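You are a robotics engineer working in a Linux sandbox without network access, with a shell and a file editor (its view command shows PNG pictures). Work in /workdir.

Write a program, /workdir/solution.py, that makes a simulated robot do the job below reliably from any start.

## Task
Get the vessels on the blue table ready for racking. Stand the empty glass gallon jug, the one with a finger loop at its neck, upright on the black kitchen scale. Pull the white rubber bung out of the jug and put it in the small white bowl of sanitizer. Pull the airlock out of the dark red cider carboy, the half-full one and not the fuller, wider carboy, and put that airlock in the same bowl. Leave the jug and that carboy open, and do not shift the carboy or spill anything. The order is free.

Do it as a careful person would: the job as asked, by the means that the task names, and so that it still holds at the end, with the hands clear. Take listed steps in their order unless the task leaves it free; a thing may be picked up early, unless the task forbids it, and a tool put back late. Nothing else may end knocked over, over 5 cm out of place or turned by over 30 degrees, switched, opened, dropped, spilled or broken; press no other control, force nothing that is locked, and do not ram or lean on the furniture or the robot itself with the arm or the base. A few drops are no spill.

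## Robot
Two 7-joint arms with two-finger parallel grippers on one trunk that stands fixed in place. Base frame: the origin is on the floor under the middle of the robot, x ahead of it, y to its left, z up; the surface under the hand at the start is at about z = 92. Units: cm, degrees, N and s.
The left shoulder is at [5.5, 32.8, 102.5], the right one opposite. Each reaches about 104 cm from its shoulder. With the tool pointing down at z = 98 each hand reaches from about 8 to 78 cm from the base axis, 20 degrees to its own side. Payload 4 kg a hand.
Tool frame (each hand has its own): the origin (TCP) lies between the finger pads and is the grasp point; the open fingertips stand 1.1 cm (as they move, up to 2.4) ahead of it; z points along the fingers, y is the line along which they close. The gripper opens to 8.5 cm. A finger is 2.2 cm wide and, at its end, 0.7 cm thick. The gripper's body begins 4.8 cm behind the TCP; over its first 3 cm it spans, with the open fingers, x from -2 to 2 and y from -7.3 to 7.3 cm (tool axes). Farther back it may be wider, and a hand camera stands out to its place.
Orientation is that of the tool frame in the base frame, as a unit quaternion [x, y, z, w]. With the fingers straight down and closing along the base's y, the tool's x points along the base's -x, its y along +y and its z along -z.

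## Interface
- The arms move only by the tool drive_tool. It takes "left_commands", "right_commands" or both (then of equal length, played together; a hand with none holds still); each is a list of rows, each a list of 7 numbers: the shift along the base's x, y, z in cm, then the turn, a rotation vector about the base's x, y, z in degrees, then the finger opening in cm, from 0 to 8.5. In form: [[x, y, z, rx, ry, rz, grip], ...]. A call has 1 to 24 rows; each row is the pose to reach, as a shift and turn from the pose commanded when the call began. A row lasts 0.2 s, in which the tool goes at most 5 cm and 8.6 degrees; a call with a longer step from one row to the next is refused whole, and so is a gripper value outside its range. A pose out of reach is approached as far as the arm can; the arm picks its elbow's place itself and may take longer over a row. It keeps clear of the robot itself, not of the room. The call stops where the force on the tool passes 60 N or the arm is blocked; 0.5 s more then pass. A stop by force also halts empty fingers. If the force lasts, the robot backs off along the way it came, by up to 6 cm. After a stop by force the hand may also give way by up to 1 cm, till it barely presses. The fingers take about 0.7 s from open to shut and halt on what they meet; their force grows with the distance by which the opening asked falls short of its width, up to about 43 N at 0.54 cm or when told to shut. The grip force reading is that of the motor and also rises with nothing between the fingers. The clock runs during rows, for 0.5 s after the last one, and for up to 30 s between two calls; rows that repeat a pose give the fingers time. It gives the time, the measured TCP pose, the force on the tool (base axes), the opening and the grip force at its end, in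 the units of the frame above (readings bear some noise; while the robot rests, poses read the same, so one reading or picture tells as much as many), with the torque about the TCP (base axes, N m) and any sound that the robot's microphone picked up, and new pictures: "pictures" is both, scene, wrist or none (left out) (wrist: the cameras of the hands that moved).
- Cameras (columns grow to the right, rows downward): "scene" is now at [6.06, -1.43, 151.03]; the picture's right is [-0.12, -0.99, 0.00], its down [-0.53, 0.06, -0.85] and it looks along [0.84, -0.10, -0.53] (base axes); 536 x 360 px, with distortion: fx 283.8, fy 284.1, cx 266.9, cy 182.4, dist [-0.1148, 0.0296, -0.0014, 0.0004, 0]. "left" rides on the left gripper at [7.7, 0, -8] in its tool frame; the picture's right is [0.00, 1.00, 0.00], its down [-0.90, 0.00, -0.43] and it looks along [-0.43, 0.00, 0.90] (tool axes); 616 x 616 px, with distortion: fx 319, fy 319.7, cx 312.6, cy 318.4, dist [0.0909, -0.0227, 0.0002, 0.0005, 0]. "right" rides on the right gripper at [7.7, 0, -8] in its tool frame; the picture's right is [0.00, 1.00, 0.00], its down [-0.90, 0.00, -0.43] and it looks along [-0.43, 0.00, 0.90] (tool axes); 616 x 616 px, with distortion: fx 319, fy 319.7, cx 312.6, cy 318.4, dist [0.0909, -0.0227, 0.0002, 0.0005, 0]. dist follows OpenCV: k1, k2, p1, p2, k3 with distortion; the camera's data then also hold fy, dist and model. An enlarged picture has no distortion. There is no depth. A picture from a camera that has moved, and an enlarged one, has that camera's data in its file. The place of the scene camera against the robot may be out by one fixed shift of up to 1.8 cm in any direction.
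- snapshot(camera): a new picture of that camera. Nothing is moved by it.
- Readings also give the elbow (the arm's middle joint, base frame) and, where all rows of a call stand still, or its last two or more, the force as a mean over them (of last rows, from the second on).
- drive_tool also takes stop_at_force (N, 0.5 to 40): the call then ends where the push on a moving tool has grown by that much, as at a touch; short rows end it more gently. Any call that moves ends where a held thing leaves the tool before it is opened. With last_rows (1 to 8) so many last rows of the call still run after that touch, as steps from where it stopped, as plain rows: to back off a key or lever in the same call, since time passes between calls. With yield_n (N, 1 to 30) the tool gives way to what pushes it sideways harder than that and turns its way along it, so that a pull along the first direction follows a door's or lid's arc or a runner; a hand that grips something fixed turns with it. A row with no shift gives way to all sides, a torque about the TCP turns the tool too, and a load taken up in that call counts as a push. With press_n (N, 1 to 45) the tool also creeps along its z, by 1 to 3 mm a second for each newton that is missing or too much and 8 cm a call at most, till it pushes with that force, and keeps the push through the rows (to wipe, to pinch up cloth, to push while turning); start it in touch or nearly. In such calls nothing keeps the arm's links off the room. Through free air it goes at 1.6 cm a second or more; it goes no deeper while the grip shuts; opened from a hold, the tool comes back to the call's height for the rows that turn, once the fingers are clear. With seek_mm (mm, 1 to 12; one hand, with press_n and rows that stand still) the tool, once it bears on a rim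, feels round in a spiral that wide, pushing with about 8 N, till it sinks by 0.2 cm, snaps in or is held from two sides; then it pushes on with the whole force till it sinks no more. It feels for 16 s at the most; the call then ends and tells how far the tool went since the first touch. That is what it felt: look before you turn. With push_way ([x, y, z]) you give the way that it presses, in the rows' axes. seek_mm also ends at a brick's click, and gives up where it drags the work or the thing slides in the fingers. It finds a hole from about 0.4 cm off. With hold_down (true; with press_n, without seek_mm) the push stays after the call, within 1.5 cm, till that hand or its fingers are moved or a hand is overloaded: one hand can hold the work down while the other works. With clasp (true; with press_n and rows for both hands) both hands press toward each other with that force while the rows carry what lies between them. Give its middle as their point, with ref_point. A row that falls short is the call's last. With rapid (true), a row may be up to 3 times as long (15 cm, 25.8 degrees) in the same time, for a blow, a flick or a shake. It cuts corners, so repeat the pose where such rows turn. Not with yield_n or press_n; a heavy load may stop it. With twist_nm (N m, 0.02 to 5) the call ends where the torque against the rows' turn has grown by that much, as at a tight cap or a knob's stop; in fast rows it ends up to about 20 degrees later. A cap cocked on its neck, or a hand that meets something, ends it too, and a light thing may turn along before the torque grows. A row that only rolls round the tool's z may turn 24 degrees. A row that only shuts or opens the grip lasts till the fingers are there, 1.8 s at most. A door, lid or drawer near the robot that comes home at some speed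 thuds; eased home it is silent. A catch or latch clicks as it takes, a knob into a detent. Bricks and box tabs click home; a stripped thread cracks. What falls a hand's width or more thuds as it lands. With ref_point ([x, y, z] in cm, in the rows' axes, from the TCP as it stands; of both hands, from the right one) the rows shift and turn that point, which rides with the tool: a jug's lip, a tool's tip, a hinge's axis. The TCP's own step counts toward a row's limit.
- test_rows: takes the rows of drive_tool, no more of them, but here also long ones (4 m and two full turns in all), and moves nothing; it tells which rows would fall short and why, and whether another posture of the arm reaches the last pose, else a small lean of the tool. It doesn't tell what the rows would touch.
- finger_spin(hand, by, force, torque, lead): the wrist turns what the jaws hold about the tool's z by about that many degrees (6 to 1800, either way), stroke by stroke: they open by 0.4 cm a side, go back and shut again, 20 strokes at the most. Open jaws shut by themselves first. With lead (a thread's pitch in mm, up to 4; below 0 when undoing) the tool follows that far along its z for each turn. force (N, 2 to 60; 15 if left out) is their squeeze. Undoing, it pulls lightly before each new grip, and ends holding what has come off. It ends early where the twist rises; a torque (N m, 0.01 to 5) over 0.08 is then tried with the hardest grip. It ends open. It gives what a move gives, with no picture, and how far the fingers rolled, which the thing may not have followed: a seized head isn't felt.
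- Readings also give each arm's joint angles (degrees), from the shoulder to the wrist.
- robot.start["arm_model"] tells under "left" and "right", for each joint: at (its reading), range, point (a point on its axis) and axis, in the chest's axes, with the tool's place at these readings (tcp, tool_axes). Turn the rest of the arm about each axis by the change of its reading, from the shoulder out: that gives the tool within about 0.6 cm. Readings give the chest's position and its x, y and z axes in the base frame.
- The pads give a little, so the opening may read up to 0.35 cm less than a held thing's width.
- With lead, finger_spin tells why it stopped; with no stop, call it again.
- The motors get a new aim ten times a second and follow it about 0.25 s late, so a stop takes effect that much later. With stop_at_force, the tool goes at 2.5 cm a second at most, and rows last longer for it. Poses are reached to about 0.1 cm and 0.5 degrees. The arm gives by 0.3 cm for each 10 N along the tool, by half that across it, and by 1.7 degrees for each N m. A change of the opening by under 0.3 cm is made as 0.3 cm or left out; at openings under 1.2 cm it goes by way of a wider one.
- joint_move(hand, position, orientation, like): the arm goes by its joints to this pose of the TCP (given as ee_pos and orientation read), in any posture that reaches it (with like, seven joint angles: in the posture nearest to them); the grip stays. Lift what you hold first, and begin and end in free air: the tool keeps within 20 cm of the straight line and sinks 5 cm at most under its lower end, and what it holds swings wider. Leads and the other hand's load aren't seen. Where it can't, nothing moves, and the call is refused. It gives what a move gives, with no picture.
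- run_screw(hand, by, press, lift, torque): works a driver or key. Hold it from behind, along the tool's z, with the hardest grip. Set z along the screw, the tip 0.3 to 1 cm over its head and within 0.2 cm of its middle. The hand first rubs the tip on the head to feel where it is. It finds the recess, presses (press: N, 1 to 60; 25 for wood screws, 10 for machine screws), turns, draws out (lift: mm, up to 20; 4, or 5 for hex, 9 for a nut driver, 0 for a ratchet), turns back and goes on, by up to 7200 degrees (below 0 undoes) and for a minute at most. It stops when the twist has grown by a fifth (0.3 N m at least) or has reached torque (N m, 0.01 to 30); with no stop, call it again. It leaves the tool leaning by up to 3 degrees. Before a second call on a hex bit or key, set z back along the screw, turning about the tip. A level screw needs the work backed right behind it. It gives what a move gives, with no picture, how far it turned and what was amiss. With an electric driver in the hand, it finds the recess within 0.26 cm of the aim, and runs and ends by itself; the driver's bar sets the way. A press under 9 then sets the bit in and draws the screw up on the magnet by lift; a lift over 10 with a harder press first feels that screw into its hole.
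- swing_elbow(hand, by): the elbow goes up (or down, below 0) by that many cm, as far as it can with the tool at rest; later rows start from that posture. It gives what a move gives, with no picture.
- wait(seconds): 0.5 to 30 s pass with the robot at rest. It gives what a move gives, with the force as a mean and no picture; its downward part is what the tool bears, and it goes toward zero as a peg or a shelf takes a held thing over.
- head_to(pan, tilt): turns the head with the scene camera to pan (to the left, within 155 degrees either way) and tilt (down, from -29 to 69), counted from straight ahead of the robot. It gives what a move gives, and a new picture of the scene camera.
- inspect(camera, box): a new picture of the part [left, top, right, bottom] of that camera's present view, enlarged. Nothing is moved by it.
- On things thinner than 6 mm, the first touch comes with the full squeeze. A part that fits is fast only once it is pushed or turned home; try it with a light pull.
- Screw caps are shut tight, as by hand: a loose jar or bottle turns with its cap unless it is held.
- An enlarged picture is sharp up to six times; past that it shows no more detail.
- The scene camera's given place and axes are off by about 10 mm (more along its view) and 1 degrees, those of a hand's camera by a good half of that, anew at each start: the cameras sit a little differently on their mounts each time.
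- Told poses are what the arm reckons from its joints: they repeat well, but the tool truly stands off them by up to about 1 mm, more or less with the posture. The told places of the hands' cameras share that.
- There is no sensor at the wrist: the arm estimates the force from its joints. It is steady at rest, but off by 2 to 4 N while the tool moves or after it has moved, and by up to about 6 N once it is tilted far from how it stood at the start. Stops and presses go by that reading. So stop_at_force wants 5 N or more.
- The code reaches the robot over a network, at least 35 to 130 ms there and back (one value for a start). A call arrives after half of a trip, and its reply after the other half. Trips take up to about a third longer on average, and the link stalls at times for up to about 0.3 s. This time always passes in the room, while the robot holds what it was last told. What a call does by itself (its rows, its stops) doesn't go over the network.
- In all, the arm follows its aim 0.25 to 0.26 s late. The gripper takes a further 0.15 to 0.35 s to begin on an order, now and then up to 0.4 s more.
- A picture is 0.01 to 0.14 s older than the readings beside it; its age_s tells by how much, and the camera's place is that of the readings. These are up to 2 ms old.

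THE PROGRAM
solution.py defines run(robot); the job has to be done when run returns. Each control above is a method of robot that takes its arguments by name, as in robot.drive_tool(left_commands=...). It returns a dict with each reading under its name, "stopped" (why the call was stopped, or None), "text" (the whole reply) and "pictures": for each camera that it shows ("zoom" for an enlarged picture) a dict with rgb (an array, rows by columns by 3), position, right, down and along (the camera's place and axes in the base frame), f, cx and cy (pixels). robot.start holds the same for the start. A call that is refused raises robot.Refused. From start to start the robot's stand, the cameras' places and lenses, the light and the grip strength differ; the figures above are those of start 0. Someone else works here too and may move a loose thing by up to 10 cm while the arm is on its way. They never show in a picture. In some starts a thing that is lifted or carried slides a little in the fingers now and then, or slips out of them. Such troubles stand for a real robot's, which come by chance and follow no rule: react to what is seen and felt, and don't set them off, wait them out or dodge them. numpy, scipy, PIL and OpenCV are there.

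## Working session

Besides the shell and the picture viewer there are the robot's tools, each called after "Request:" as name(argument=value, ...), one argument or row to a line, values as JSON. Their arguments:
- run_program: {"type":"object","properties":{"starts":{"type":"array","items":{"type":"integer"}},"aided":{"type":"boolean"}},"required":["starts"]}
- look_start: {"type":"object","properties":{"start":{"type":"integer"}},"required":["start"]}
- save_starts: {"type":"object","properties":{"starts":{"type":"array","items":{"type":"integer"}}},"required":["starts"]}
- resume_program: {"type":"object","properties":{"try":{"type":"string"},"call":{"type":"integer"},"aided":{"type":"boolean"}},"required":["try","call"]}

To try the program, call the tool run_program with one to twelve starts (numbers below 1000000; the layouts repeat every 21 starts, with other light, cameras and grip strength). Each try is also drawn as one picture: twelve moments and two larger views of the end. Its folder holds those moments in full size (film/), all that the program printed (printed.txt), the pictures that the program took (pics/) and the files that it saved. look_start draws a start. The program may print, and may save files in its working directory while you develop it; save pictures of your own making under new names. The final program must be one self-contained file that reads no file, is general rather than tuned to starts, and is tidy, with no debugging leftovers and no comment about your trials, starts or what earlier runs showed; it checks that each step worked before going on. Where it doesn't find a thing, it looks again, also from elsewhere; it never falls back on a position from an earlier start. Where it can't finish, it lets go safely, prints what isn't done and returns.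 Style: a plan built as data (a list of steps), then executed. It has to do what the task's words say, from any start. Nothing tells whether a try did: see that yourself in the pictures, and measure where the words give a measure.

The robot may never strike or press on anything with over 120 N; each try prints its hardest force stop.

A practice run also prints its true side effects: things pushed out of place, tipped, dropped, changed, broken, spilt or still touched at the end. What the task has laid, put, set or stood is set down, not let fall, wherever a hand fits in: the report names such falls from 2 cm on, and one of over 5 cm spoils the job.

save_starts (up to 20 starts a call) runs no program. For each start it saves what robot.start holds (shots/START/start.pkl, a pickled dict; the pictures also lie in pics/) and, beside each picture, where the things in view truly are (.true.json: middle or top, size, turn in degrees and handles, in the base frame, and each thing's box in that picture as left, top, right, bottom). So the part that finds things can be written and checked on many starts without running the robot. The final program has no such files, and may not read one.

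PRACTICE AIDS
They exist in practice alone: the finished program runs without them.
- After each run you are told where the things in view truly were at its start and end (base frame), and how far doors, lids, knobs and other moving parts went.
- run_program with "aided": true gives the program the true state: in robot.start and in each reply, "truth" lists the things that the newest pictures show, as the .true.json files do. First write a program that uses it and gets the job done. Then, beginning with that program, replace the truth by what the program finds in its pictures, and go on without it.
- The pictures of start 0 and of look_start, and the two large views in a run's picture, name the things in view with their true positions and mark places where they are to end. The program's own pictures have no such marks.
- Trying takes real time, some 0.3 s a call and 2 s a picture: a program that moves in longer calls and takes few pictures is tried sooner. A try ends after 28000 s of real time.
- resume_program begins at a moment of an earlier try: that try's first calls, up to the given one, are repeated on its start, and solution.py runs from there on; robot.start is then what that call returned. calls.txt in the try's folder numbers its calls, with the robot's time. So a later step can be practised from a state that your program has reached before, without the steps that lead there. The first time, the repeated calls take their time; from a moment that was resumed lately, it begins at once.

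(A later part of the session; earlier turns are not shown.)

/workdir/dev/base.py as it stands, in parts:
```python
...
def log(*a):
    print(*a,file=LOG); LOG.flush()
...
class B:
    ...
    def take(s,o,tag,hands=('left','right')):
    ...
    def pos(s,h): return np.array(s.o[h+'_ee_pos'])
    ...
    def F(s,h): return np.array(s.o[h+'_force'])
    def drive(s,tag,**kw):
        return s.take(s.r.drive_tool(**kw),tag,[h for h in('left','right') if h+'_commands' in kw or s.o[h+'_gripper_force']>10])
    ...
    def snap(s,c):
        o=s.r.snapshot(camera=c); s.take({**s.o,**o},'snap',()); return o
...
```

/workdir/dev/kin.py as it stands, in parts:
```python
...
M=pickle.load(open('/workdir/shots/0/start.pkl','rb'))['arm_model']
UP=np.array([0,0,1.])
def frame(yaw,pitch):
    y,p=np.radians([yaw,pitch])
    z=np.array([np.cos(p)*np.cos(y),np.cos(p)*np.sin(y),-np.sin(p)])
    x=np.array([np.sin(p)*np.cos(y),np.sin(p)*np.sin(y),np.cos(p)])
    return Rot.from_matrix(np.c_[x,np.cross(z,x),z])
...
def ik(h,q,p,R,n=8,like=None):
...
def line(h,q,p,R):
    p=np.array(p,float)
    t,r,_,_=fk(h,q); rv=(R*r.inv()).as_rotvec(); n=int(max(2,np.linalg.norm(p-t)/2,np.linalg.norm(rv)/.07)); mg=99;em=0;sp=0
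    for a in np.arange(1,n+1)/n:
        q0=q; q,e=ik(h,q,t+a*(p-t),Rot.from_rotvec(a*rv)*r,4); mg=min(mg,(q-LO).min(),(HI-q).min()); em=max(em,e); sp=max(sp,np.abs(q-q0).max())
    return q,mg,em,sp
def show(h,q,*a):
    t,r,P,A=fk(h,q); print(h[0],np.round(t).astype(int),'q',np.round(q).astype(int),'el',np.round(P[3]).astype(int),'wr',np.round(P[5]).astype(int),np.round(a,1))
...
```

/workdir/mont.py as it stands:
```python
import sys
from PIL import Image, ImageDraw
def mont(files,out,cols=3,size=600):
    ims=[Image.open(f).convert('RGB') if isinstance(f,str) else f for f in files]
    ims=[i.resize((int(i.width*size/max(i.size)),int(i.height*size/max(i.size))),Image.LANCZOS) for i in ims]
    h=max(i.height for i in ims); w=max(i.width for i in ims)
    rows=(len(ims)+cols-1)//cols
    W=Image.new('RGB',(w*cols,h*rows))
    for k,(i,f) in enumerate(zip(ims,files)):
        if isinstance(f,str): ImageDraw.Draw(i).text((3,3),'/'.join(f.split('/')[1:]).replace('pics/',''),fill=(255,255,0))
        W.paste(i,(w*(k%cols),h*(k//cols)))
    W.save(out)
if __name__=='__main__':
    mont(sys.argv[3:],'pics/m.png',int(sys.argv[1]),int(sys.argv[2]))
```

```bash
cd /workdir; cat > dev/k2.py <<'E'
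from kin import *
import json,cv2
# second carboy from two head views
def ray(f,u,v):
    c=json.load(open(f)); K=np.array([[c['f'],0,c['cx']],[0,c['fy'],c['cy']],[0,0,1]])
    x,y=cv2.undistortPoints(np.array([[[u,v]]],float),K,np.array(c['dist'])).ravel()
    return np.array(c['position']),x*np.array(c['right'])+y*np.array(c['down'])+np.array(c['along'])
o,d=ray('/workdir/runs/004_start8/pics/006_scene.json',300,208); print(o+d*(92-o[2])/d[2])
Z=lambda R:R.apply([0,0,1])
for h,s in (('right',-1),):
    for yaw,pitch,p,like in [(45,40,[38,-46,134],[-80,40,-75,70,-10,100,60]),(40,35,[38,-48,134],[-80,40,-75,70,-10,100,60])]:
        q0,_,_,_=line(h,M[h]['at'],[30,42*s,120],frame(180,90))
        q1,e=ik(h,like,np.array(p),frame(-s*yaw,pitch),40,like)
        for a in np.linspace(0,1,5): show(h,q0+a*(q1-q0))
qr=q1
for jug,pan in [((48,-32),(42,22)),((53,-27),(47,27)),((38,-32),(32,22)),((48,-42),(47,37)),((63,-27),(57,27))]:
    print(jug,pan); q=qr; R=frame(70,10); n=np.r_[jug,120]; P=np.r_[pan,122]; R2=frame(65,10)
    for p,r in [(n-8*Z(R),R),(n,R),(n+9*UP,R),(P+7*UP,R2),(P,R2),(P-10*Z(R2),R2),([38,-48,134],frame(40,35))]:
        q,*a=line('right',q,p,r); show('right',q,*a)
    q=qr; L=frame(-50,60); g=np.r_[pan,127]
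    for p,r in [(g-7*Z(L),L),(g,L),(g+5*UP,L)]:
        q,*a=line('left',q,p,r); show('left',q,*a)
E
cd dev; python3 k2.py
```

```text
[ 60.48346361 -99.03316969  92.        ]
r [ 30 -42 120] q [-100  -15  -55   83  -12  105 -137] el [  7 -22 143] wr [ 30 -42 151] []
r [ 34 -43 121] q [-104   -4  -67   79  -14  102  -88] el [  6 -29 144] wr [ 31 -47 151] []
r [ 37 -44 123] q [-108    7  -78   75  -15  100  -38] el [  4 -37 144] wr [ 30 -52 152] []
r [ 39 -45 128] q [-112   17  -89   71  -16   97   11] el [  0 -44 143] wr [ 27 -58 153] []
r [ 38 -46 134] q [-116   28 -101   66  -17   95   60] el [ -4 -50 140] wr [ 21 -63 154] []
r [ 30 -42 120] q [-100  -15  -55   83  -12  105 -137] el [  7 -22 143] wr [ 30 -42 151] []
r [ 34 -44 120] q [-106   -3  -67   80  -14  101  -88] el [  6 -30 144] wr [ 31 -48 150] []
r [ 37 -45 122] q [-111    8  -80   77  -15   97  -39] el [  3 -38 144] wr [ 29 -54 150] []
r [ 39 -46 127] q [-117   20  -92   74  -16   93   11] el [ -1 -45 142] wr [ 25 -59 151] []
r [ 38 -48 134] q [-122   31 -104   71  -17   89   60] el [ -6 -50 139] wr [ 19 -64 152] []
(48, -32) (42, 22)
r [ 45 -39 121] q [-92  59 -94  91 -19  70  83] el [  4 -69 125] wr [ 35 -68 127] [31.2  0.   3.8]
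r [ 48 -32 120] q [-86  57 -94  99 -22  57  85] el [  7 -68 126] wr [ 38 -61 125] [46.2  0.   4.4]
r [ 48 -32 129] q [-86  50 -98  88 -25  65  77] el [  7 -65 130] wr [ 38 -61 134] [48.5  0.   3. ]
r [ 42  22 129] q [ -6  25 -79  99 -55 -13  77] el [ 23 -36 141] wr [ 29  -6 134] [33.8  0.   6.3]
r [ 42  22 122] q [ -4  38 -85 107 -40 -28  74] el [ 31 -36 136] wr [ 29  -6 127] [37.6  0.   6.2]
r [ 38  13 124] q [ -28   33 -104  119  -42  -25   70] el [ 25 -45 138] wr [ 25 -15 129] [25.7  0.   7. ]
r [ 38 -48 134] q [-120   34 -108   71  -13   88   56] el [ -7 -52 138] wr [ 19 -64 152] [23.3  0.  12.8]
l [ 40  25 133] q [-126    6 -125   64  -18  100   46] el [  2  35 144] wr [ 30  37 160] [17.3  0.   2.7]
l [ 42  22 127] q [-125    7 -129   77  -16   86   45] el [  2  36 144] wr [ 32  34 154] [22.   0.   4.7]
l [ 42  22 132] q [-126    2 -124   64  -21   97   46] el [  4  33 145] wr [ 32  34 159] [20.   0.   6.4]
(53, -27) (47, 27)
r [ 50 -34 121] q [-83  57 -92  91 -21  62  84] el [  9 -68 126] wr [ 40 -63 127] [31.4  0.   4. ]
r [ 53 -27 120] q [-76  56 -91  97 -23  50  85] el [ 13 -67 126] wr [ 43 -56 125] [48.1  0.   4.2]
r [ 53 -27 129] q [-76  49 -94  86 -25  58  77] el [ 12 -64 131] wr [ 43 -56 134] [50.5  0.   3. ]
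r [ 47  27 129] q [ 13  26 -55  87 -50  -5  71] el [ 24 -30 140] wr [ 34  -1 134] [41.7  0.   6.3]
r [ 47  27 122] q [  7  39 -71  95 -37 -20  70] el [ 32 -31 136] wr [ 34  -1 127] [49.9  0.   7.5]
r [ 43  18 124] q [-14  32 -87 109 -35 -20  65] el [ 27 -39 138] wr [ 30 -10 129] [36.  0.  6.]
r [ 38 -48 134] q [-118   38 -113   71   -6   86   50] el [ -7 -55 136] wr [ 19 -64 152] [28.9  0.   9.1]
l [ 45  30 133] q [-72  14 -80  56  -7 100  42] el [  8  42 144] wr [ 35  42 160] [17.2  0.  13.2]
l [ 47  27 127] q [-73  12 -81  69  -8  87  44] el [  7  41 144] wr [ 37  39 154] [21.6  0.   5. ]
l [ 47  27 132] q [-62  15 -77  56  -4  96  37] el [ 10  42 143] wr [ 37  39 159] [20.9  0.   6.8]
(38, -32) (32, 22)
r [ 35 -39 121] q [-108   59 -100  101  -21   74   84] el [ -6 -67 125] wr [ 25 -68 127] [30.4  0.   4.4]
r [ 38 -32 120] q [-103   57 -101  111  -25   60   87] el [ -3 -67 126] wr [ 28 -61 125] [34.1  0.   4.8]
r [ 38 -32 129] q [-105   50 -108  100  -29   68   78] el [ -3 -63 130] wr [ 28 -61 134] [36.6  0.   3.1]
r [ 32  22 129] q [ -8  18 -90 107 -58 -22  72] el [ 18 -36 143] wr [ 19  -6 134] [22.7  0.  10.5]
r [ 32  22 122] q [  1  29 -88 116 -43 -38  64] el [ 26 -34 140] wr [ 19  -6 127] [29.1  0.   5.9]
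r [ 28  13 124] q [ -32   25 -118  127  -51  -35   65] el [ 20 -43 141] wr [ 15 -15 129] [18.2  0.   9.2]
r [ 38 -48 134] q [ -78   63 -164   72 -124 -108  180] el [ 12 -70 122] wr [ 19 -64 152] [-5.2  0.   7.9]
l [ 30  25 133] q [-147   19 -155   73  -12  101   38] el [ -6  39 142] wr [ 20  37 160] [16.   0.   4.8]
l [ 32  22 127] q [-147   20 -158   87  -11   88   38] el [ -7  39 142] wr [ 22  34 154] [17.   0.   4.8]
l [ 32  22 132] q [-147   17 -157   75  -13   97   36] el [ -5  38 143] wr [ 22  34 159] [17.3  0.   6.1]
(48, -42) (47, 37)
r [ 45 -49 121] q [-90  64 -91  73 -15  86  81] el [  5 -70 122] wr [ 35 -78 127] [30.1  0.   4. ]
r [ 48 -42 120] q [-88  62 -91  85 -16  73  83] el [  6 -70 123] wr [ 38 -71 125] [35.2  0.   4.5]
r [ 48 -42 129] q [-86  55 -95  74 -20  80  75] el [  7 -67 127] wr [ 38 -71 134] [37.3  0.   3.1]
r [ 47  37 129] q [ 47  29 -16  71 -65   3  73] el [ 20 -18 139] wr [ 34   9 134] [37.7  0.  10.6]
r [ 47  37 122] q [ 28  41 -53  79 -46 -17  75] el [ 30 -21 135] wr [ 34   9 127] [65.9  0.  20. ]
r [ 43  28 124] q [ 11  32 -67  96 -40 -21  66] el [ 28 -30 138] wr [ 30   0 129] [48.6  0.   4.7]
r [ 38 -48 134] q [-117   39 -115   71   -4   86   48] el [ -7 -56 136] wr [ 19 -64 152] [30.9  0.  11.5]
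l [ 45  40 133] q [-73  22 -80  48   0 107  48] el [  9  48 142] wr [ 35  52 160] [10.5  0.  11.7]
l [ 47  37 127] q [-78  21 -82  64  -2  93  49] el [  8  47 142] wr [ 37  49 154] [15.4  0.   5.9]
l [ 47  37 132] q [-68  22 -79  51   1 103  45] el [ 11  47 142] wr [ 37  49 159] [14.5  0.   7.2]
(63, -27) (57, 27)
r [ 60 -34 121] q [-68  60 -86  74 -17  65  81] el [ 19 -67 124] wr [ 50 -63 127] [31.2  0.   4.2]
r [ 63 -27 120] q [-61  60 -85  79 -17  54  81] el [ 23 -65 124] wr [ 53 -56 125] [55.9  0.   3.7]
r [ 63 -27 129] q [-59  53 -86  68 -19  62  73] el [ 22 -62 128] wr [ 53 -56 134] [55.   0.   3.2]
r [ 57  27 129] q [ 14  34 -48  72 -28   6  54] el [ 29 -28 137] wr [ 44  -1 134] [58.   0.   4.9]
r [ 57  27 122] q [  9  43 -60  81 -24  -5  60] el [ 34 -30 134] wr [ 44  -1 127] [64.2  0.   4.4]
r [ 53  18 124] q [-11  38 -75  96 -22  -7  58] el [ 31 -39 136] wr [ 40 -10 129] [48.9  0.   5.2]
r [ 38 -48 134] q [-115   40 -117   71   -1   86   46] el [ -7 -57 135] wr [ 19 -64 152] [31.1  0.   6.5]
l [ 55  30 133] q [-36  27 -67  36  11 104  34] el [ 20  45 140] wr [ 45  42 160] [12.6  0.   9.7]
l [ 57  27 127] q [-40  27 -68  52  10  90  33] el [ 19  46 140] wr [ 47  39 154] [17.7  0.   6.1]
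l [ 57  27 132] q [-30  29 -65  35  14 102  32] el [ 23  44 140] wr [ 47  39 159] [14.7  0.   9.1]
```

```bash
cd /workdir; cat > dev/a3.py <<'E'
class Ab(Exception): pass
def run(robot):
    try: run2(robot)
    except Ab as e: print('ABORT',e)
def run2(robot):
    b=B(robot)
    def go(*a,**k):
        o=b.go(*a,**k)
        if 'out of reach' in o['text'] or (o['stopped'] and 'stop_at_force' not in k):
            b.take(robot.wait(seconds=2),'wait'); b.snap('scene'); b.snap(a[0]); raise Ab(o['stopped'])
        return o
    def jm(h,p,R,like):
        b.take(robot.joint_move(hand=h,position=list(map(float,p)),orientation=R.as_quat().tolist(),like=like),'jm',[h])
    def grip(h):
        go(h,grip=0,hold=1,tag='grip')
        if b.o[h+'_width']<3: raise Ab('empty')
    W=dict(pictures='wrist'); BO=dict(pictures='both')
    go('right',b.pos('right')+[-4,0,3])
    go('right',[30,-42,120]); go('left',[30,42,120])
    like=[-116,28,-101,66,-17,95,60]
    jm('right',[38,-46,134],frame(45,40),like); jm('left',[38,46,134],frame(-45,40),like)
    b.take(robot.head_to(pan=0,tilt=35),'head',()); b.snap('left'); b.snap('right')
    R=frame(70,10); z=R.apply([0,0,1])
    def neck(): return np.r_[b.c('jug')[:2],120.2]
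    for i in range(3):
        n=neck(); go('right',n-8*z+12*UP,frame(70,35),**W)
        if np.linalg.norm(n-neck())>.3: continue
        go('right',n-8*z,R,**W)
        if np.linalg.norm(n-neck())<.3: break
    go('right',n,R,v=2)
    grip('right')
    go('right',n+2*UP,v=1,hold=3)
    go('right',n+9*UP,v=2,hold=3,**W)
    R=frame(65,10); z=R.apply([0,0,1])
    for i in range(2):
        p=b.c('pan'); p[2]=129
        go('right',p,R,v=3)
    p=b.c('pan'); p[2]=123.2
    go('right',p,R,v=2,hold=2,pictures='scene'); b.snap('left')
    go('right',p-4*UP,v=0.3,stop_at_force=20,tag='down')
    z0=b.pos('right')[2]
    L=frame(-50,60); lz=L.apply([0,0,1])
    top=b.c('bung'); top[2]=b.T['bung']['foot_top_z'][1]
    g=top-0.2*UP-0.9*lz
    go('left',g-7*lz,L,**W)
    go('left',g,L,v=1.5,grip=6)
    grip('left')
    for i in range(12):
        dz=min(0,z0-b.pos('right')[2])*1.3
        o=b.drive('pull',left_commands=[[0,0,.2,0,0,0,0],[0,0,.4,0,0,0,0]],right_commands=[[0,0,dz/2,0,0,0,0],[0,0,dz,0,0,0,0]])
        if 'pop' in o['text'] or o['stopped']: break
    go('left',b.pos('left')+6*UP,v=1,**BO)
    go('right',b.pos('right')+0.06*(b.F('right')[2]+2)*UP,v=.4,hold=2)
    go('right',grip=8.5,hold=1,tag='open')
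    go('right',b.pos('right')-10*z,v=2,**W)
    go('right',[38,-46,134],frame(45,40),**BO)
    for i in range(2):
        bowl=b.c('bowl')
        go('left',np.r_[bowl[:2],b.pos('left')[2]])
    for i in range(2):
        bowl=b.c('bowl')
        go('left',np.r_[bowl[:2],110],frame(-40,70),**(BO if i else {}))
    bowl=b.c('bowl'); A=frame(25,60); side=A.apply([0,1,0])
    off=b.pos('left')-b.c('bung')
    if np.linalg.norm(off)>4: raise Ab('lost bung')
    go('left',np.r_[bowl[:2],96.5]+off-2*side,v=2)
    go('left',b.pos('left')-3*UP,v=.3,stop_at_force=6,tag='down',**W)
    go('left',grip=5,hold=1,tag='open')
    go('left',b.pos('left')+14*UP,v=2,**BO)
    go('left',np.r_[b.pos('left')[:2],134],frame(-45,40))
    go('left',[38,46,134],grip=8.5,**W)
    R=frame(25,8); z=R.apply([0,0,1])
    def lock(): return np.r_[b.c('airlock')[:2],140.3]
    for i in range(3):
        n=lock(); go('right',n-16*z+[0,-8,0],frame(40,8),**W)
        n=lock(); go('right',n-8*z,R,**W)
        if np.linalg.norm(n-lock())<.3: break
    go('right',n,R,v=2)
    grip('right')
    for i in range(10):
        o=go('right',b.pos('right')+.5*UP,v=.25,tag='pull')
        if 'pop' in o['text']: break
    go('right',n+6*UP,v=1,**BO)
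    bowl=b.c('bowl')
    go('right',np.r_[bowl[:2],135],frame(25,30))
    for i in range(2):
        bowl=b.c('bowl')
        go('right',np.r_[bowl[:2],112],frame(25,68),**(BO if i else {}))
    bowl=b.c('bowl')
    off=b.pos('right')-b.c('airlock')
    if np.linalg.norm(off)>4: raise Ab('lost airlock')
    go('right',np.r_[bowl[:2],101]+off+1.5*side+0.7*np.r_[z[:2],0],v=2)
    go('right',b.pos('right')-5*UP,v=.3,stop_at_force=6,tag='down',**W)
    go('right',grip=4.6,hold=1,tag='open')
    go('right',b.pos('right')+14*UP,v=2,**W)
    go('right',[38,-46,134],frame(45,40),pictures='scene')
E
cat dev/base.py dev/a3.py > solution.py
```

```text
(no output)
```

Request:
run_program(
  starts=[2,3],
  aided=true,
)

```text
start 2: the program ran to its end; ended at 124 s after 55 calls; force stops 0; side effects: none; picture: runs/007_start2/film.png
truly, at the start (base frame, cm): gallon jug with bung middle [53.0, -27.0, 107.2], turned 90.0 degrees; kitchen scale pan top [47.2, 27.0, 93.8], turned 90.0 degrees; red cider carboy middle [76.7, -0.9, 113.4], turned 94.0 degrees; airlock middle [76.7, -0.9, 139.6], turned 94.0 degrees; weighing bowl middle [49.0, 0.0, 95.4], turned 90.0 degrees; rubber bung middle [53.0, -27.0, 122.9], turned 90.0 degrees; kitchen scale middle [49.0, 27.0, 92.9], turned 90.0 degrees; kitchen scale tare button middle [57.6, 32.5, 93.9], slid to -0.0 (shut 0.0, open 0.2); hose end middle [66.7, 17.7, 92.6], turned 155.0 degrees; clear hose middle [56.6, 64.1, 92.6]
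truly, at the end (base frame, cm): gallon jug with bung middle [47.0, 27.0, 109.0], turned 87.0 degrees; kitchen scale pan top [47.2, 27.0, 93.8], turned 90.0 degrees; red cider carboy middle [76.7, -0.9, 113.4], turned 94.0 degrees; airlock middle [50.7, -0.9, 97.8], turned 109.0 degrees; weighing bowl middle [49.0, 0.0, 95.4], turned 90.0 degrees
truly, parts that move: kitchen scale tare button slides from 0 (shut) to 2 (open) mm: -0 at the start, -0 to -0 on the way, -0 at the end

start 3: the program ran to its end; ended at 124 s after 65 calls; force stops 0; side effects: none; picture: runs/007_start3/film.png
truly, at the start (base frame, cm): gallon jug with bung middle [48.0, -32.0, 107.2], turned 90.0 degrees; kitchen scale pan top [42.2, 22.0, 93.8], turned 90.0 degrees; red cider carboy middle [71.7, -5.9, 113.4], turned 94.0 degrees; airlock middle [71.7, -5.9, 139.6], turned 94.0 degrees; weighing bowl middle [44.0, -5.0, 95.4], turned 90.0 degrees; rubber bung middle [48.0, -32.0, 122.9], turned 90.0 degrees; kitchen scale middle [44.0, 22.0, 92.9], turned 90.0 degrees; kitchen scale tare button middle [52.6, 27.5, 93.9], slid to -0.0 (shut 0.0, open 0.2); clear hose middle [51.6, 59.1, 92.6]
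truly, at the end (base frame, cm): gallon jug with bung middle [41.7, 22.2, 109.0], turned 90.0 degrees; kitchen scale pan top [42.2, 22.0, 93.8], turned 90.0 degrees; red cider carboy middle [71.7, -5.9, 113.4], turned 94.0 degrees; airlock middle [45.5, -5.9, 97.9], turned 106.0 degrees; weighing bowl middle [44.0, -5.0, 95.4], turned 90.0 degrees
truly, parts that move: kitchen scale tare button slides from 0 (shut) to 2 (open) mm: -0 at the start, -0 to -0 on the way, -0 at the end
```

```bash
cd /workdir; ./sl runs/007_start3 | sed -E 's/ el \[.*//' | awk '/^#1[4-9]/{p=1} p' | grep -v '^#.* go  \[\]' | sed -E 's/ q \[.*//' | cut -c1-110; ls runs/007_start3/pics | grep png | tr '\n' ' '
```

```text
     r [47.98,-32.06,129.25] F [0.9,-0.4,-12.1] w 4.35 35.8
      T jug [47.9,-32.1,116.2] 90.0 0 [101.0,131.5]
      T bung [48.0,-32.1,131.9] 90.0 0 [130.2,133.6]
     r [42.09,22.08,129.19] F [1.8,-0.4,-11.4] w 4.32 34.3
      T jug [42.1,22.0,115.9] 88.0 0 [100.6,131.2]
      T bung [42.1,22.0,131.5] 88.0 0 [129.9,133.2]
     r [42.41,21.92,128.83] F [1.8,-0.9,-11.9] w 4.32 34.5
      T jug [42.4,21.9,115.6] 87.0 0 [100.3,130.9]
      T bung [42.4,21.8,131.2] 87.0 0 [129.5,132.9]
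     r [42.1,22.06,123.3] F [1.3,-0.3,-12.8] w 4.32 34.4
      T jug [42.1,22.0,110.0] 88.0 0 [94.8,125.3]
      T bung [42.1,22.0,125.7] 88.0 0 [124.0,127.3]
#18 t=44.4 snap  ['taken']
      T jug [42.0,22.0,110.0] 88.0 0 [94.8,125.3]
#19 t=46.7 down stopped=stopped in row 9 (right hand): the force on the tool changed by as much as was asked
     r [42.19,22.07,122.34] F [2.3,0.1,-6.1] w 4.32 34.6
      T jug [42.2,22.0,109.1] 87.0 0 [93.8,124.3]
      T bung [42.2,22.0,124.7] 87.0 0 [123.0,126.4]
     l [39.59,24.96,133.08] F [0.2,0.3,-0.9] w 8.53 0.0
     r [42.14,22.07,122.35] F [1.2,-1.1,-9.9] w 4.32 34.5
      T jug [42.1,22.0,109.1] 87.0 0 [93.8,124.3]
      T bung [42.1,22.0,124.7] 87.0 0 [123.0,126.4]
     l [42.0,22.4,126.88] F [0.3,0.9,0.2] w 6.03 0.0
     r [42.2,22.07,122.35] F [0.6,-2.1,-10.1] w 4.32 34.6
      T jug [42.2,22.0,109.1] 87.0 0 [93.8,124.3]
      T bung [42.2,22.0,124.7] 87.0 0 [123.0,126.4]
#22 t=51.6 grip  []
     l [41.95,22.36,126.97] F [-0.6,1.2,0.0] w 3.92 35.6
     r [42.23,22.08,122.35] F [2.0,-1.1,-10.5] w 4.32 34.4
#23 t=52.5 pull  []
     l [41.96,22.32,127.18] F [-0.3,0.6,-7.6] w 3.92 36.3
     r [42.25,22.08,122.53] F [2.2,-0.7,-3.9] w 4.32 34.9
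      T jug [42.2,22.0,109.3] 87.0 0 [94.0,124.5]
      T bung [42.2,22.0,124.9] 87.0 0 [123.2,126.6]
#24 t=53.5 pull  []
     l [41.99,22.28,127.23] F [-1.6,1.7,-17.2] w 3.92 35.8
     r [42.28,22.05,122.58] F [3.8,-1.4,6.5] w 4.32 34.9
      T jug [42.2,22.0,109.3] 87.0 0 [94.0,124.6]
      T bung [42.3,21.9,124.9] 87.0 0 [123.2,126.6]
#25 t=54.4 pull  []
     l [41.95,22.31,127.32] F [-3.2,0.6,-23.7] w 3.92 36.2
     r [42.23,22.08,122.69] F [4.2,-2.0,11.3] w 4.32 34.2
      T jug [42.1,22.1,109.4] 87.0 1 [94.1,124.8]
      T bung [42.2,22.0,125.0] 87.0 1 [123.3,126.7]
#26 t=55.4 pull  []
     l [42.0,22.26,127.38] F [-3.1,0.9,-30.3] w 3.92 35.9
     r [42.24,22.03,122.72] F [3.9,-2.2,17.5] w 4.32 34.4
      T jug [42.1,22.1,109.5] 87.0 1 [94.1,124.8]
      T bung [42.2,21.9,125.1] 87.0 1 [123.4,126.8]
#27 t=57.0 pull  ['heard: pop']
     l [41.91,22.39,128.81] F [-0.8,2.2,-0.5] w 3.89 35.4
     r [41.7,22.28,122.06] F [1.1,0.9,13.6] w 4.29 33.6
      T jug [41.7,22.2,109.0] 89.0 0 [93.8,124.3]
      T bung [42.2,22.1,126.5] 84.0 1 [124.8,128.3]
     l [41.93,22.41,134.94] F [-0.1,1.0,-1.0] w 3.89 36.1
     r [41.73,22.25,122.06] F [2.4,-1.2,14.3] w 4.29 33.5
      T jug [41.7,22.2,109.0] 90.0 0 [93.8,124.3]
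      T bung [42.1,22.1,132.7] 84.0 1 [130.9,134.4]
     l [41.97,22.44,134.96] F [0.0,0.4,-1.3] w 3.89 36.2
     r [41.79,22.23,122.07] F [-0.1,1.1,1.3] w 4.29 33.7
      T jug [41.8,22.2,109.1] 90.0 0 [93.8,124.3]
      T bung [42.2,22.1,132.7] 84.0 1 [130.9,134.4]
#30 t=64.2 open  []
     l [41.98,22.43,134.95] F [0.2,0.5,-1.2] w 3.89 35.6
     r [41.77,22.24,121.94] F [1.1,0.3,1.0] w 8.47 0.0
      T jug [41.7,22.2,109.0] 90.0 0 [93.8,124.3]
     l [41.98,22.42,134.94] F [0.9,0.2,-1.1] w 3.89 35.6
     r [37.93,13.15,123.41] F [1.0,-0.2,1.7] w 8.47 0.0
     l [41.99,22.43,134.95] F [0.8,1.5,-1.1] w 3.89 36.3
     r [38.08,-46.02,133.98] F [2.7,-1.0,0.3] w 8.47 0.0
     l [43.98,-5.01,134.95] F [-0.5,0.8,-0.5] w 3.89 36.3
      T bung [44.2,-5.3,132.7] 84.0 1 [130.9,134.4]
     l [43.97,-4.99,134.92] F [-0.5,1.0,-0.9] w 3.89 35.9
      T bung [44.2,-5.3,132.6] 84.0 1 [130.9,134.4]
     l [44.04,-4.96,110.0] F [-1.6,-1.6,-3.2] w 3.89 35.6
      T bung [44.0,-5.0,107.7] 94.0 11 [105.5,109.9]
     l [43.99,-5.05,110.01] F [-1.1,-1.8,-1.9] w 3.89 35.9
      T bung [43.9,-5.0,107.7] 94.0 12 [105.5,109.9]
     l [43.26,-3.23,98.82] F [0.1,0.0,0.2] w 3.89 35.7
      T bung [43.2,-3.2,96.5] 94.0 12 [94.3,98.7]
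#38 t=79.7 down stopped=stopped in row 9 (left hand): the force on the tool changed by as much as was asked
     l [43.21,-3.28,97.08] F [-1.0,0.9,0.0] w 3.89 35.3
      T bung [43.1,-3.2,94.8] 94.0 12 [92.6,97.0]
#39 t=81.0 open  []
     l [43.2,-3.28,97.07] F [-0.6,0.6,-0.7] w 4.99 0.0
      T bung [43.1,-3.3,94.7] 94.0 11 [92.6,96.9]
     l [43.18,-3.23,111.07] F [-2.6,0.6,-1.4] w 4.99 0.1
     l [43.23,-3.3,134.11] F [1.3,2.9,-3.1] w 4.99 0.0
     l [37.99,45.94,133.97] F [0.8,2.4,-2.0] w 8.47 0.1
     r [57.37,-20.56,142.48] F [0.7,-0.2,1.5] w 8.47 0.0
     r [64.49,-9.23,141.49] F [0.7,0.6,2.0] w 8.47 0.0
     r [71.74,-5.94,140.33] F [0.9,0.9,1.7] w 8.47 0.1
#46 t=97.6 grip  ['heard: pop']
     r [71.69,-5.95,140.27] F [1.2,0.9,1.5] w 3.51 35.6
      T airlock [71.7,-6.0,139.6] 94.0 1 [133.4,145.7]
#47 t=98.6 pull  []
     r [71.77,-5.95,140.76] F [0.9,1.4,0.3] w 3.51 35.4
      T airlock [71.8,-6.0,140.0] 94.0 1 [133.9,146.2]
#48 t=99.5 pull  []
     r [71.71,-5.91,141.27] F [1.3,0.1,0.3] w 3.51 36.0
      T airlock [71.7,-5.9,140.6] 94.0 1 [134.4,146.7]
#49 t=100.5 pull  []
     r [71.71,-5.98,141.79] F [2.0,1.0,0.9] w 3.51 36.3
      T airlock [71.7,-6.0,141.1] 94.0 1 [134.9,147.2]
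#50 t=101.4 pull  []
     r [71.71,-5.89,142.26] F [0.5,-0.3,0.7] w 3.51 35.9
      T airlock [71.7,-5.9,141.5] 94.0 1 [135.4,147.7]
#51 t=102.3 pull  []
     r [71.72,-5.92,142.75] F [0.8,1.0,0.3] w 3.51 36.0
      T airlock [71.7,-5.9,142.0] 94.0 1 [135.9,148.2]
#52 t=103.3 pull  []
     r [71.73,-5.95,143.28] F [0.8,0.8,0.0] w 3.51 36.3
      T airlock [71.7,-5.9,142.6] 94.0 1 [136.4,148.7]
#53 t=104.2 pull  []
     r [71.73,-5.94,143.72] F [1.8,1.2,0.4] w 3.51 35.9
      T airlock [71.7,-6.0,143.0] 94.0 1 [136.9,149.2]
#54 t=105.2 pull  []
     r [71.72,-5.96,144.27] F [1.4,1.8,1.2] w 3.51 35.7
      T airlock [71.7,-6.0,143.6] 94.0 1 [137.4,149.7]
#55 t=106.2 pull  []
     r [71.71,-5.97,144.75] F [1.7,1.0,1.5] w 3.51 36.1
      T airlock [71.7,-6.0,144.0] 94.0 1 [137.9,150.2]
#56 t=107.1 pull  []
     r [71.71,-6.01,145.26] F [1.3,1.5,-0.2] w 3.51 35.7
      T airlock [71.7,-6.0,144.6] 94.0 1 [138.4,150.7]
     r [71.72,-5.85,146.3] F [1.1,0.7,1.1] w 3.51 35.8
      T airlock [71.7,-5.8,145.6] 94.0 1 [139.5,151.7]
     r [43.91,-4.97,134.95] F [1.7,0.4,0.7] w 3.51 35.4
      T airlock [43.7,-5.1,134.3] 96.0 22 [127.7,140.9]
     r [44.05,-5.01,112.07] F [0.0,-0.5,-1.0] w 3.51 36.0
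      T airlock [43.5,-5.3,111.7] 104.0 60 [106.5,116.9]
     r [44.06,-5.03,112.03] F [0.9,-0.2,-0.8] w 3.51 35.2
      T airlock [43.5,-5.3,111.7] 103.0 60 [106.4,116.9]
     r [45.74,-5.79,101.33] F [0.6,-1.0,-0.2] w 3.51 35.7
      T airlock [45.2,-6.1,101.0] 103.0 60 [95.7,106.2]
#62 t=117.2 down stopped=stopped in row 11 (right hand): the force on the tool changed by as much as was asked
     r [45.84,-5.84,98.65] F [1.1,-1.2,0.7] w 3.51 36.3
      T airlock [45.3,-6.1,98.3] 103.0 60 [93.1,103.5]
      T bung [43.1,-3.2,94.7] 94.0 11 [92.6,96.9]
#63 t=118.7 open  []
     r [45.72,-5.74,98.65] F [-0.1,-0.6,0.9] w 4.64 0.0
      T airlock [45.5,-5.9,97.9] 106.0 63 [92.9,102.8]
      T bung [43.2,-3.2,94.8] 93.0 12 [92.6,96.9]
     r [45.74,-5.78,112.71] F [0.2,-1.0,-1.1] w 4.64 0.0
     r [38.0,-46.0,134.03] F [2.4,0.1,0.4] w 4.64 0.1
000_left.png 000_right.png 000_scene.png 008_scene.png 009_left.png 010_right.png 011_right.png 012_right.png 017_right.png 021_scene.png 022_left.png 024_left.png 034_left.png 034_scene.png 037_right.png 039_right.png 039_scene.png 043_left.png 043_scene.png 045_left.png 048_left.png 048_scene.png 050_left.png 052_right.png 053_right.png 069_right.png 069_scene.png 072_right.png 072_scene.png 074_right.png 077_right.png 078_scene.png 
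```

Request:
run_program(
  starts=[4,5,6,7,9,10,11,12],
  aided=true,
)

```text
start 4: the program ran to its end; ended at 116 s after 55 calls; force stops 0; side effects: none; picture: runs/008_start4/film.png
truly, at the start (base frame, cm): gallon jug with bung middle [53.0, -32.0, 107.2], turned 90.0 degrees; kitchen scale pan top [47.2, 22.0, 93.8], turned 90.0 degrees; red cider carboy middle [76.7, -5.9, 113.4], turned 94.0 degrees; airlock middle [76.7, -5.9, 139.6], turned 94.0 degrees; weighing bowl middle [49.0, -5.0, 95.4], turned 90.0 degrees; rubber bung middle [53.0, -32.0, 122.9], turned 90.0 degrees; kitchen scale middle [49.0, 22.0, 92.9], turned 90.0 degrees; kitchen scale tare button middle [57.6, 27.5, 93.9], slid to -0.0 (shut 0.0, open 0.2); clear hose middle [56.6, 59.1, 92.6]
truly, at the end (base frame, cm): gallon jug with bung middle [47.1, 22.1, 109.0], turned 87.0 degrees; kitchen scale pan top [47.2, 22.0, 93.8], turned 90.0 degrees; red cider carboy middle [76.7, -5.9, 113.4], turned 94.0 degrees; airlock middle [50.6, -5.9, 97.9], turned 106.0 degrees; weighing bowl middle [49.0, -5.0, 95.4], turned 90.0 degrees
truly, parts that move: kitchen scale tare button slides from 0 (shut) to 2 (open) mm: -0 at the start, -0 to -0 on the way, -0 at the end

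start 5: the program ran to its end; ended at 120 s after 54 calls; force stops 0; side effects: none; picture: runs/008_start5/film.png
truly, at the start (base frame, cm): gallon jug with bung middle [53.0, -27.0, 107.2], turned 90.0 degrees; kitchen scale pan top [47.2, 27.0, 93.8], turned 90.0 degrees; red cider carboy middle [76.7, -0.9, 113.4], turned 94.0 degrees; airlock middle [76.7, -0.9, 139.6], turned 94.0 degrees; weighing bowl middle [49.0, 0.0, 95.4], turned 90.0 degrees; rubber bung middle [53.0, -27.0, 122.9], turned 90.0 degrees; kitchen scale middle [49.0, 27.0, 92.9], turned 90.0 degrees; kitchen scale tare button middle [57.6, 32.5, 93.9], slid to -0.0 (shut 0.0, open 0.2); hose end middle [66.7, 17.7, 92.6], turned 155.0 degrees; clear hose middle [56.6, 64.1, 92.6]
truly, at the end (base frame, cm): gallon jug with bung middle [47.2, 27.0, 109.0], turned 90.0 degrees; kitchen scale pan top [47.2, 27.0, 93.8], turned 90.0 degrees; red cider carboy middle [76.7, -0.9, 113.4], turned 94.0 degrees; airlock middle [50.5, -0.9, 97.9], turned 109.0 degrees; weighing bowl middle [49.0, 0.0, 95.4], turned 90.0 degrees
truly, parts that move: kitchen scale tare button slides from 0 (shut) to 2 (open) mm: -0 at the start, -0 to -0 on the way, -0 at the end

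start 6: the program ran to its end; ended at 116 s after 56 calls; force stops 0; side effects: none; picture: runs/008_start6/film.png
truly, at the start (base frame, cm): gallon jug with bung middle [48.0, -32.0, 107.2], turned 90.0 degrees; kitchen scale pan top [42.2, 22.0, 93.8], turned 90.0 degrees; red cider carboy middle [71.7, -5.9, 113.4], turned 94.0 degrees; airlock middle [71.7, -5.9, 139.6], turned 94.0 degrees; weighing bowl middle [44.0, -5.0, 95.4], turned 90.0 degrees; rubber bung middle [48.0, -32.0, 122.9], turned 90.0 degrees; kitchen scale middle [44.0, 22.0, 92.9], turned 90.0 degrees; kitchen scale tare button middle [52.6, 27.5, 93.9], slid to -0.0 (shut 0.0, open 0.2); clear hose middle [51.6, 59.1, 92.6]
truly, at the end (base frame, cm): gallon jug with bung middle [42.0, 22.2, 109.0], turned 87.0 degrees; kitchen scale pan top [42.2, 22.0, 93.8], turned 90.0 degrees; red cider carboy middle [71.7, -5.9, 113.4], turned 94.0 degrees; airlock middle [45.6, -5.9, 97.9], turned 106.0 degrees; weighing bowl middle [44.0, -5.0, 95.4], turned 90.0 degrees
truly, parts that move: kitchen scale tare button slides from 0 (shut) to 2 (open) mm: -0 at the start, -0 to -0 on the way, -0 at the end

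start 7: the program ran to its end; ended at 120 s after 56 calls; force stops 0; side effects: none; picture: runs/008_start7/film.png
truly, at the start (base frame, cm): gallon jug with bung middle [53.0, -32.0, 107.2], turned 90.0 degrees; kitchen scale pan top [47.2, 22.0, 93.8], turned 90.0 degrees; red cider carboy middle [76.7, -5.9, 113.4], turned 94.0 degrees; airlock middle [76.7, -5.9, 139.6], turned 94.0 degrees; weighing bowl middle [49.0, -5.0, 95.4], turned 90.0 degrees; rubber bung middle [53.0, -32.0, 122.9], turned 90.0 degrees; kitchen scale middle [49.0, 22.0, 92.9], turned 90.0 degrees; kitchen scale tare button middle [57.6, 27.5, 93.9], slid to -0.0 (shut 0.0, open 0.2); clear hose middle [56.6, 59.1, 92.6]; hose end middle [66.7, 12.7, 92.6], turned 155.0 degrees
truly, at the end (base frame, cm): gallon jug with bung middle [47.2, 22.2, 109.0], turned 86.0 degrees; kitchen scale pan top [47.2, 22.0, 93.8], turned 90.0 degrees; red cider carboy middle [76.7, -5.9, 113.4], turned 94.0 degrees; airlock middle [50.4, -5.9, 97.9], turned 106.0 degrees; weighing bowl middle [49.0, -5.0, 95.4], turned 90.0 degrees
truly, parts that move: kitchen scale tare button slides from 0 (shut) to 2 (open) mm: -0 at the start, -0 to -0 on the way, -0 at the end

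start 9: the program ran to its end; ended at 118 s after 55 calls; force stops 0; side effects: none; picture: runs/008_start9/film.png
truly, at the start (base frame, cm): gallon jug with bung middle [48.0, -32.0, 107.2], turned 90.0 degrees; kitchen scale pan top [42.2, 22.0, 93.8], turned 90.0 degrees; red cider carboy middle [71.7, -5.9, 113.4], turned 94.0 degrees; airlock middle [71.7, -5.9, 139.6], turned 94.0 degrees; weighing bowl middle [44.0, -5.0, 95.4], turned 90.0 degrees; rubber bung middle [48.0, -32.0, 122.9], turned 90.0 degrees; kitchen scale middle [44.0, 22.0, 92.9], turned 90.0 degrees; kitchen scale tare button middle [52.6, 27.5, 93.9], slid to -0.0 (shut 0.0, open 0.2); clear hose middle [51.6, 59.1, 92.6]; hose end middle [61.7, 12.7, 92.6], turned 155.0 degrees
truly, at the end (base frame, cm): gallon jug with bung middle [41.9, 22.1, 109.0], turned 88.0 degrees; kitchen scale pan top [42.2, 22.0, 93.8], turned 90.0 degrees; red cider carboy middle [71.7, -5.9, 113.4], turned 94.0 degrees; airlock middle [45.5, -5.9, 97.8], turned 104.0 degrees; weighing bowl middle [44.0, -5.0, 95.4], turned 90.0 degrees
truly, parts that move: kitchen scale tare button slides from 0 (shut) to 2 (open) mm: -0 at the start, -0 to -0 on the way, -0 at the end

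start 10: the program ran to its end; ended at 116 s after 56 calls; force stops 0; side effects: none; picture: runs/008_start10/film.png
truly, at the start (base frame, cm): gallon jug with bung middle [53.0, -32.0, 107.2], turned 90.0 degrees; kitchen scale pan top [47.2, 22.0, 93.8], turned 90.0 degrees; red cider carboy middle [76.7, -5.9, 113.4], turned 94.0 degrees; airlock middle [76.7, -5.9, 139.6], turned 94.0 degrees; weighing bowl middle [49.0, -5.0, 95.4], turned 90.0 degrees; rubber bung middle [53.0, -32.0, 122.9], turned 90.0 degrees; kitchen scale middle [49.0, 22.0, 92.9], turned 90.0 degrees; kitchen scale tare button middle [57.6, 27.5, 93.9], slid to -0.0 (shut 0.0, open 0.2); clear hose middle [56.6, 59.1, 92.6]; hose end middle [66.7, 12.7, 92.6], turned 155.0 degrees
truly, at the end (base frame, cm): gallon jug with bung middle [48.0, 22.6, 109.0], turned 90.0 degrees; kitchen scale pan top [47.2, 22.0, 93.8], turned 90.0 degrees; red cider carboy middle [76.7, -5.9, 113.4], turned 94.0 degrees; airlock middle [49.6, -4.8, 97.9], turned 106.0 degrees; weighing bowl middle [48.0, -3.9, 95.4], turned 66.0 degrees
truly, parts that move: kitchen scale tare button slides from 0 (shut) to 2 (open) mm: -0 at the start, -0 to -0 on the way, -0 at the end

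start 11: the program ran to its end; ended at 122 s after 56 calls; force stops 0; side effects: none; picture: runs/008_start11/film.png
truly, at the start (base frame, cm): gallon jug with bung middle [53.0, -27.0, 107.2], turned 90.0 degrees; kitchen scale pan top [47.2, 27.0, 93.8], turned 90.0 degrees; red cider carboy middle [76.7, -0.9, 113.4], turned 94.0 degrees; airlock middle [76.7, -0.9, 139.6], turned 94.0 degrees; weighing bowl middle [49.0, 0.0, 95.4], turned 90.0 degrees; rubber bung middle [53.0, -27.0, 122.9], turned 90.0 degrees; kitchen scale middle [49.0, 27.0, 92.9], turned 90.0 degrees; kitchen scale tare button middle [57.6, 32.5, 93.9], slid to -0.0 (shut 0.0, open 0.2); hose end middle [66.7, 17.7, 92.6], turned 155.0 degrees; clear hose middle [56.6, 64.1, 92.6]
truly, at the end (base frame, cm): gallon jug with bung middle [47.0, 27.1, 109.0], turned 86.0 degrees; kitchen scale pan top [47.2, 27.0, 93.8], turned 90.0 degrees; red cider carboy middle [76.7, -0.9, 113.4], turned 94.0 degrees; airlock middle [50.6, -0.9, 97.9], turned 107.0 degrees; weighing bowl middle [49.0, 0.0, 95.4], turned 90.0 degrees
truly, parts that move: kitchen scale tare button slides from 0 (shut) to 2 (open) mm: -0 at the start, -0 to -0 on the way, -0 at the end

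start 12: the program ran to its end; ended at 116 s after 55 calls; force stops 0; side effects: none; picture: runs/008_start12/film.png
truly, at the start (base frame, cm): gallon jug with bung middle [53.0, -32.0, 107.2], turned 90.0 degrees; kitchen scale pan top [47.2, 22.0, 93.8], turned 90.0 degrees; red cider carboy middle [76.7, -5.9, 113.4], turned 94.0 degrees; airlock middle [76.7, -5.9, 139.6], turned 94.0 degrees; weighing bowl middle [49.0, -5.0, 95.4], turned 90.0 degrees; rubber bung middle [53.0, -32.0, 122.9], turned 90.0 degrees; kitchen scale middle [49.0, 22.0, 92.9], turned 90.0 degrees; kitchen scale tare button middle [57.6, 27.5, 93.9], slid to -0.0 (shut 0.0, open 0.2); clear hose middle [56.6, 59.1, 92.6]
truly, at the end (base frame, cm): gallon jug with bung middle [47.1, 22.7, 109.0], turned 91.0 degrees; kitchen scale pan top [47.2, 22.0, 93.8], turned 90.0 degrees; red cider carboy middle [76.7, -5.9, 113.4], turned 94.0 degrees; airlock middle [50.4, -6.0, 98.0], turned 113.0 degrees; weighing bowl middle [49.0, -5.0, 95.4], turned 90.0 degrees
truly, parts that move: kitchen scale tare button slides from 0 (shut) to 2 (open) mm: -0 at the start, -0 to -0 on the way, -0 at the end
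```

```bash
cd /workdir; cat > dev/ev.py <<'E'
import sys,re,numpy as np
for d in sys.argv[1:]:
    out=[];cur='';pos={};F={};last={};fm=0;rel0={};w={}
    for l in open(d+'/log.txt'):
        if l[0]=='#':
            cur=' '.join(l.split()[:3])
            m=re.search(r"heard: ([^']*)",l)
            if m: out.append(f'{cur} heard {m.group(1)} prevF l{F["l"][2]} r{F["r"][2]}')
        m=re.match(r'\s+([lr]) (\[.*?\]) F (\[.*?\]).* w (\S+)',l)
        if m: pos[m[1]]=np.array(eval(m[2]));F[m[1]]=eval(m[3]);w[m[1]]=float(m[4])
        m=re.match(r'\s+T (\w+) (\[.*?\]) (\S+) (\S+)',l)
        if m:
            n=m[1];p=np.array(eval(m[2]))
            h={'jug':'r','bung':'l','airlock':'r'}.get(n)
            held=h and w[h]<4.5 and np.linalg.norm((p-pos[h])[:2])<4
            if held:
                r=np.linalg.norm(p-pos[h])
                if abs(r-rel0.setdefault(n,r))>.25: out.append(f'{cur} slide {n} {r-rel0[n]:.2f} w{w[h]}'); rel0[n]=r
            elif n in last and n!='bung' and np.linalg.norm(p-last[n])>.7: out.append(f'{cur} MOVE {n} {last[n]}->{p} {m[3]} l{pos["l"]} r{pos["r"]}')
            last[n]=p
    print(d,*out,sep='\n   ')
E
python3 dev/ev.py runs/00[78]*;  d=runs/008_start10/pics; ls $d | grep png | tr '\n' ' '
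```

```text
runs/007_start2
   #26 t=60.4 pull heard pop prevF l-18.9 r5.7
   #46 t=103.7 pull heard pop prevF l-1.6 r0.6
   #53 t=117.5 open MOVE airlock [50.3 -1.  98.5]->[50.7 -0.9 97.8] 109.0 l[ 37.98  46.   133.95] r[50.64 -0.76 98.73]
runs/007_start3
   #15 t=41.4 go slide jug 0.32 w4.32
   #27 t=57.0 pull heard pop prevF l-30.3 r17.5
   #29 t=61.1 go slide jug -0.32 w4.29
   #46 t=97.6 grip heard pop prevF l-2.0 r1.7
runs/008_start10
   #13 t=35.3 go slide jug 2.38 w4.29
   #15 t=42.4 go slide jug 0.83 w4.19
   #15 t=42.4 go MOVE bowl [49.  -5.  95.4]->[48.1 -3.9 95.4] 66.0 l[ 38.01  45.97 134.01] r[ 47.13  22.09 129.07]
   #19 t=46.9 down slide jug -0.54 w4.22
   #27 t=57.4 pull heard pop prevF l-27.5 r18.4
   #47 t=97.4 pull heard pop prevF l0.4 r1.1
runs/008_start11
   #27 t=61.1 pull heard pop prevF l-29.1 r16.0
   #47 t=102.3 pull heard pop prevF l0.4 r-1.6
runs/008_start12
   #15 t=42.3 go slide jug 1.31 w4.24
   #26 t=56.1 pull heard pop prevF l-23.8 r8.0
   #46 t=97.9 pull heard pop prevF l-0.5 r0.6
runs/008_start4
   #26 t=57.2 pull heard pop prevF l-23.7 r10.0
   #46 t=97.1 pull heard pop prevF l-0.7 r0.7
runs/008_start5
   #15 t=43.4 go slide jug 0.37 w4.28
   #25 t=57.8 pull heard pop prevF l-15.8 r0.5
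   #45 t=100.0 pull heard pop prevF l1.3 r-1.0
runs/008_start6
   #27 t=57.1 pull heard pop prevF l-24.9 r13.7
   #47 t=98.1 pull heard pop prevF l0.2 r1.8
runs/008_start7
   #27 t=59.2 pull heard pop prevF l-24.3 r13.9
   #47 t=100.6 pull heard pop prevF l3.5 r0.6
runs/008_start9
   #26 t=56.4 pull heard pop prevF l-24.6 r10.2
   #46 t=96.8 pull heard pop prevF l0.0 r-0.4
000_left.png 000_right.png 000_scene.png 008_scene.png 009_left.png 010_right.png 011_right.png 012_right.png 017_right.png 021_scene.png 022_left.png 024_left.png 034_left.png 034_scene.png 037_right.png 039_right.png 039_scene.png 043_left.png 043_scene.png 045_left.png 048_left.png 048_scene.png 050_left.png 052_right.png 053_right.png 058_right.png 058_scene.png 061_right.png 061_scene.png 063_right.png 066_right.png 067_scene.png 
```

```bash
cd /workdir; for s in 10 12; do ./sl runs/008_start$s | sed -E 's/ q \[.*//' | awk '/^#12 /{p=1} /^#20 /{p=0} p' | grep -v 'T bung' | cut -c1-100; done; grep -h -A1 '^#12 ' runs/00[78]*/log.txt | grep -o ' w .* q' | tr '\n' ' '; python3 mont.py 3 420 runs/008_start10/pics/017_right.png runs/008_start12/pics/017_right.png runs/008_start10/pics/024_left.png
```

```text
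#12 t=33.0 grip  []
     r [53.03,-32.03,120.16] F [-2.3,0.0,2.8] w 4.35 48.3
      T jug [53.0,-32.0,107.3] 90.0 0 [92.0,122.5]
#13 t=35.3 go  []
     r [52.89,-31.9,122.54] F [-4.1,0.1,3.9] w 4.29 49.1
      T jug [52.7,-32.1,107.3] 91.0 0 [92.0,122.6]
#14 t=37.2 go  []
     r [53.16,-32.12,128.87] F [-0.4,-0.7,-9.7] w 4.29 48.7
      T jug [53.0,-32.3,113.6] 91.0 0 [98.3,128.9]
#15 t=42.4 go  []
     r [47.13,22.09,129.07] F [-0.8,-0.6,-9.7] w 4.19 44.5
      T jug [47.5,22.4,113.0] 90.0 3 [97.2,128.7]
      T bowl [48.1,-3.9,95.4] 66.0 0 [92.0,98.8]
#16 t=43.2 go  []
     r [47.26,21.9,128.88] F [0.1,-0.6,-9.7] w 4.19 44.5
      T jug [47.6,22.3,112.8] 90.0 3 [97.0,128.5]
#17 t=44.8 go  []
     r [47.37,22.2,125.49] F [2.0,4.5,20.4] w 4.19 44.4
      T jug [47.9,22.5,109.4] 90.0 3 [93.6,125.1]
#18 t=44.8 snap  ['taken']
#19 t=46.9 down stopped=stopped in row 7 (right hand): the force on the tool changed by as much as w
     r [47.48,22.25,124.83] F [-0.8,1.2,-9.4] w 4.22 45.8
      T jug [47.8,22.6,109.3] 90.0 2 [93.8,124.9]
#12 t=33.4 grip  []
     r [52.96,-31.99,120.14] F [-1.9,0.0,0.9] w 4.36 48.0
      T jug [53.0,-32.0,107.3] 90.0 0 [92.0,122.5]
#13 t=35.2 go  []
     r [53.11,-32.0,122.2] F [-0.1,0.6,-11.8] w 4.36 48.6
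      T jug [53.1,-32.0,109.3] 90.0 0 [94.0,124.6]
#14 t=37.1 go  []
     r [52.98,-32.03,129.18] F [1.1,2.6,-12.7] w 4.36 48.3
      T jug [53.0,-32.0,116.3] 90.0 0 [101.0,131.6]
#15 t=42.3 go  []
     r [47.14,22.08,129.14] F [-0.9,3.3,-13.4] w 4.24 43.9
      T jug [47.4,22.4,115.0] 91.0 2 [99.4,130.6]
#16 t=43.2 go  []
     r [47.27,22.0,128.92] F [-1.5,3.3,-12.4] w 4.24 43.7
      T jug [47.4,22.3,114.8] 90.0 2 [99.2,130.3]
#17 t=44.8 go  []
     r [47.1,22.01,123.39] F [1.2,1.9,-9.6] w 4.24 43.6
      T jug [47.2,22.3,109.2] 90.0 2 [93.8,124.7]
#18 t=44.8 snap  ['taken']
      T jug [47.2,22.3,109.3] 90.0 2 [93.8,124.7]
#19 t=46.6 down stopped=stopped in row 6 (right hand): the force on the tool changed by as much as w
     r [47.03,22.28,123.32] F [-1.3,0.9,-7.2] w 4.24 43.4
      T jug [47.2,22.4,109.2] 90.0 1 [93.8,124.6]
 w 4.37 39.6 q  w 4.35 35.4 q  w 4.35 48.3 q  w 4.36 43.7 q  w 4.36 48.0 q  w 4.36 43.1 q  w 4.37 43.6 q  w 4.35 42.9 q  w 4.37 43.5 q  w 4.35 43.6 q 
```

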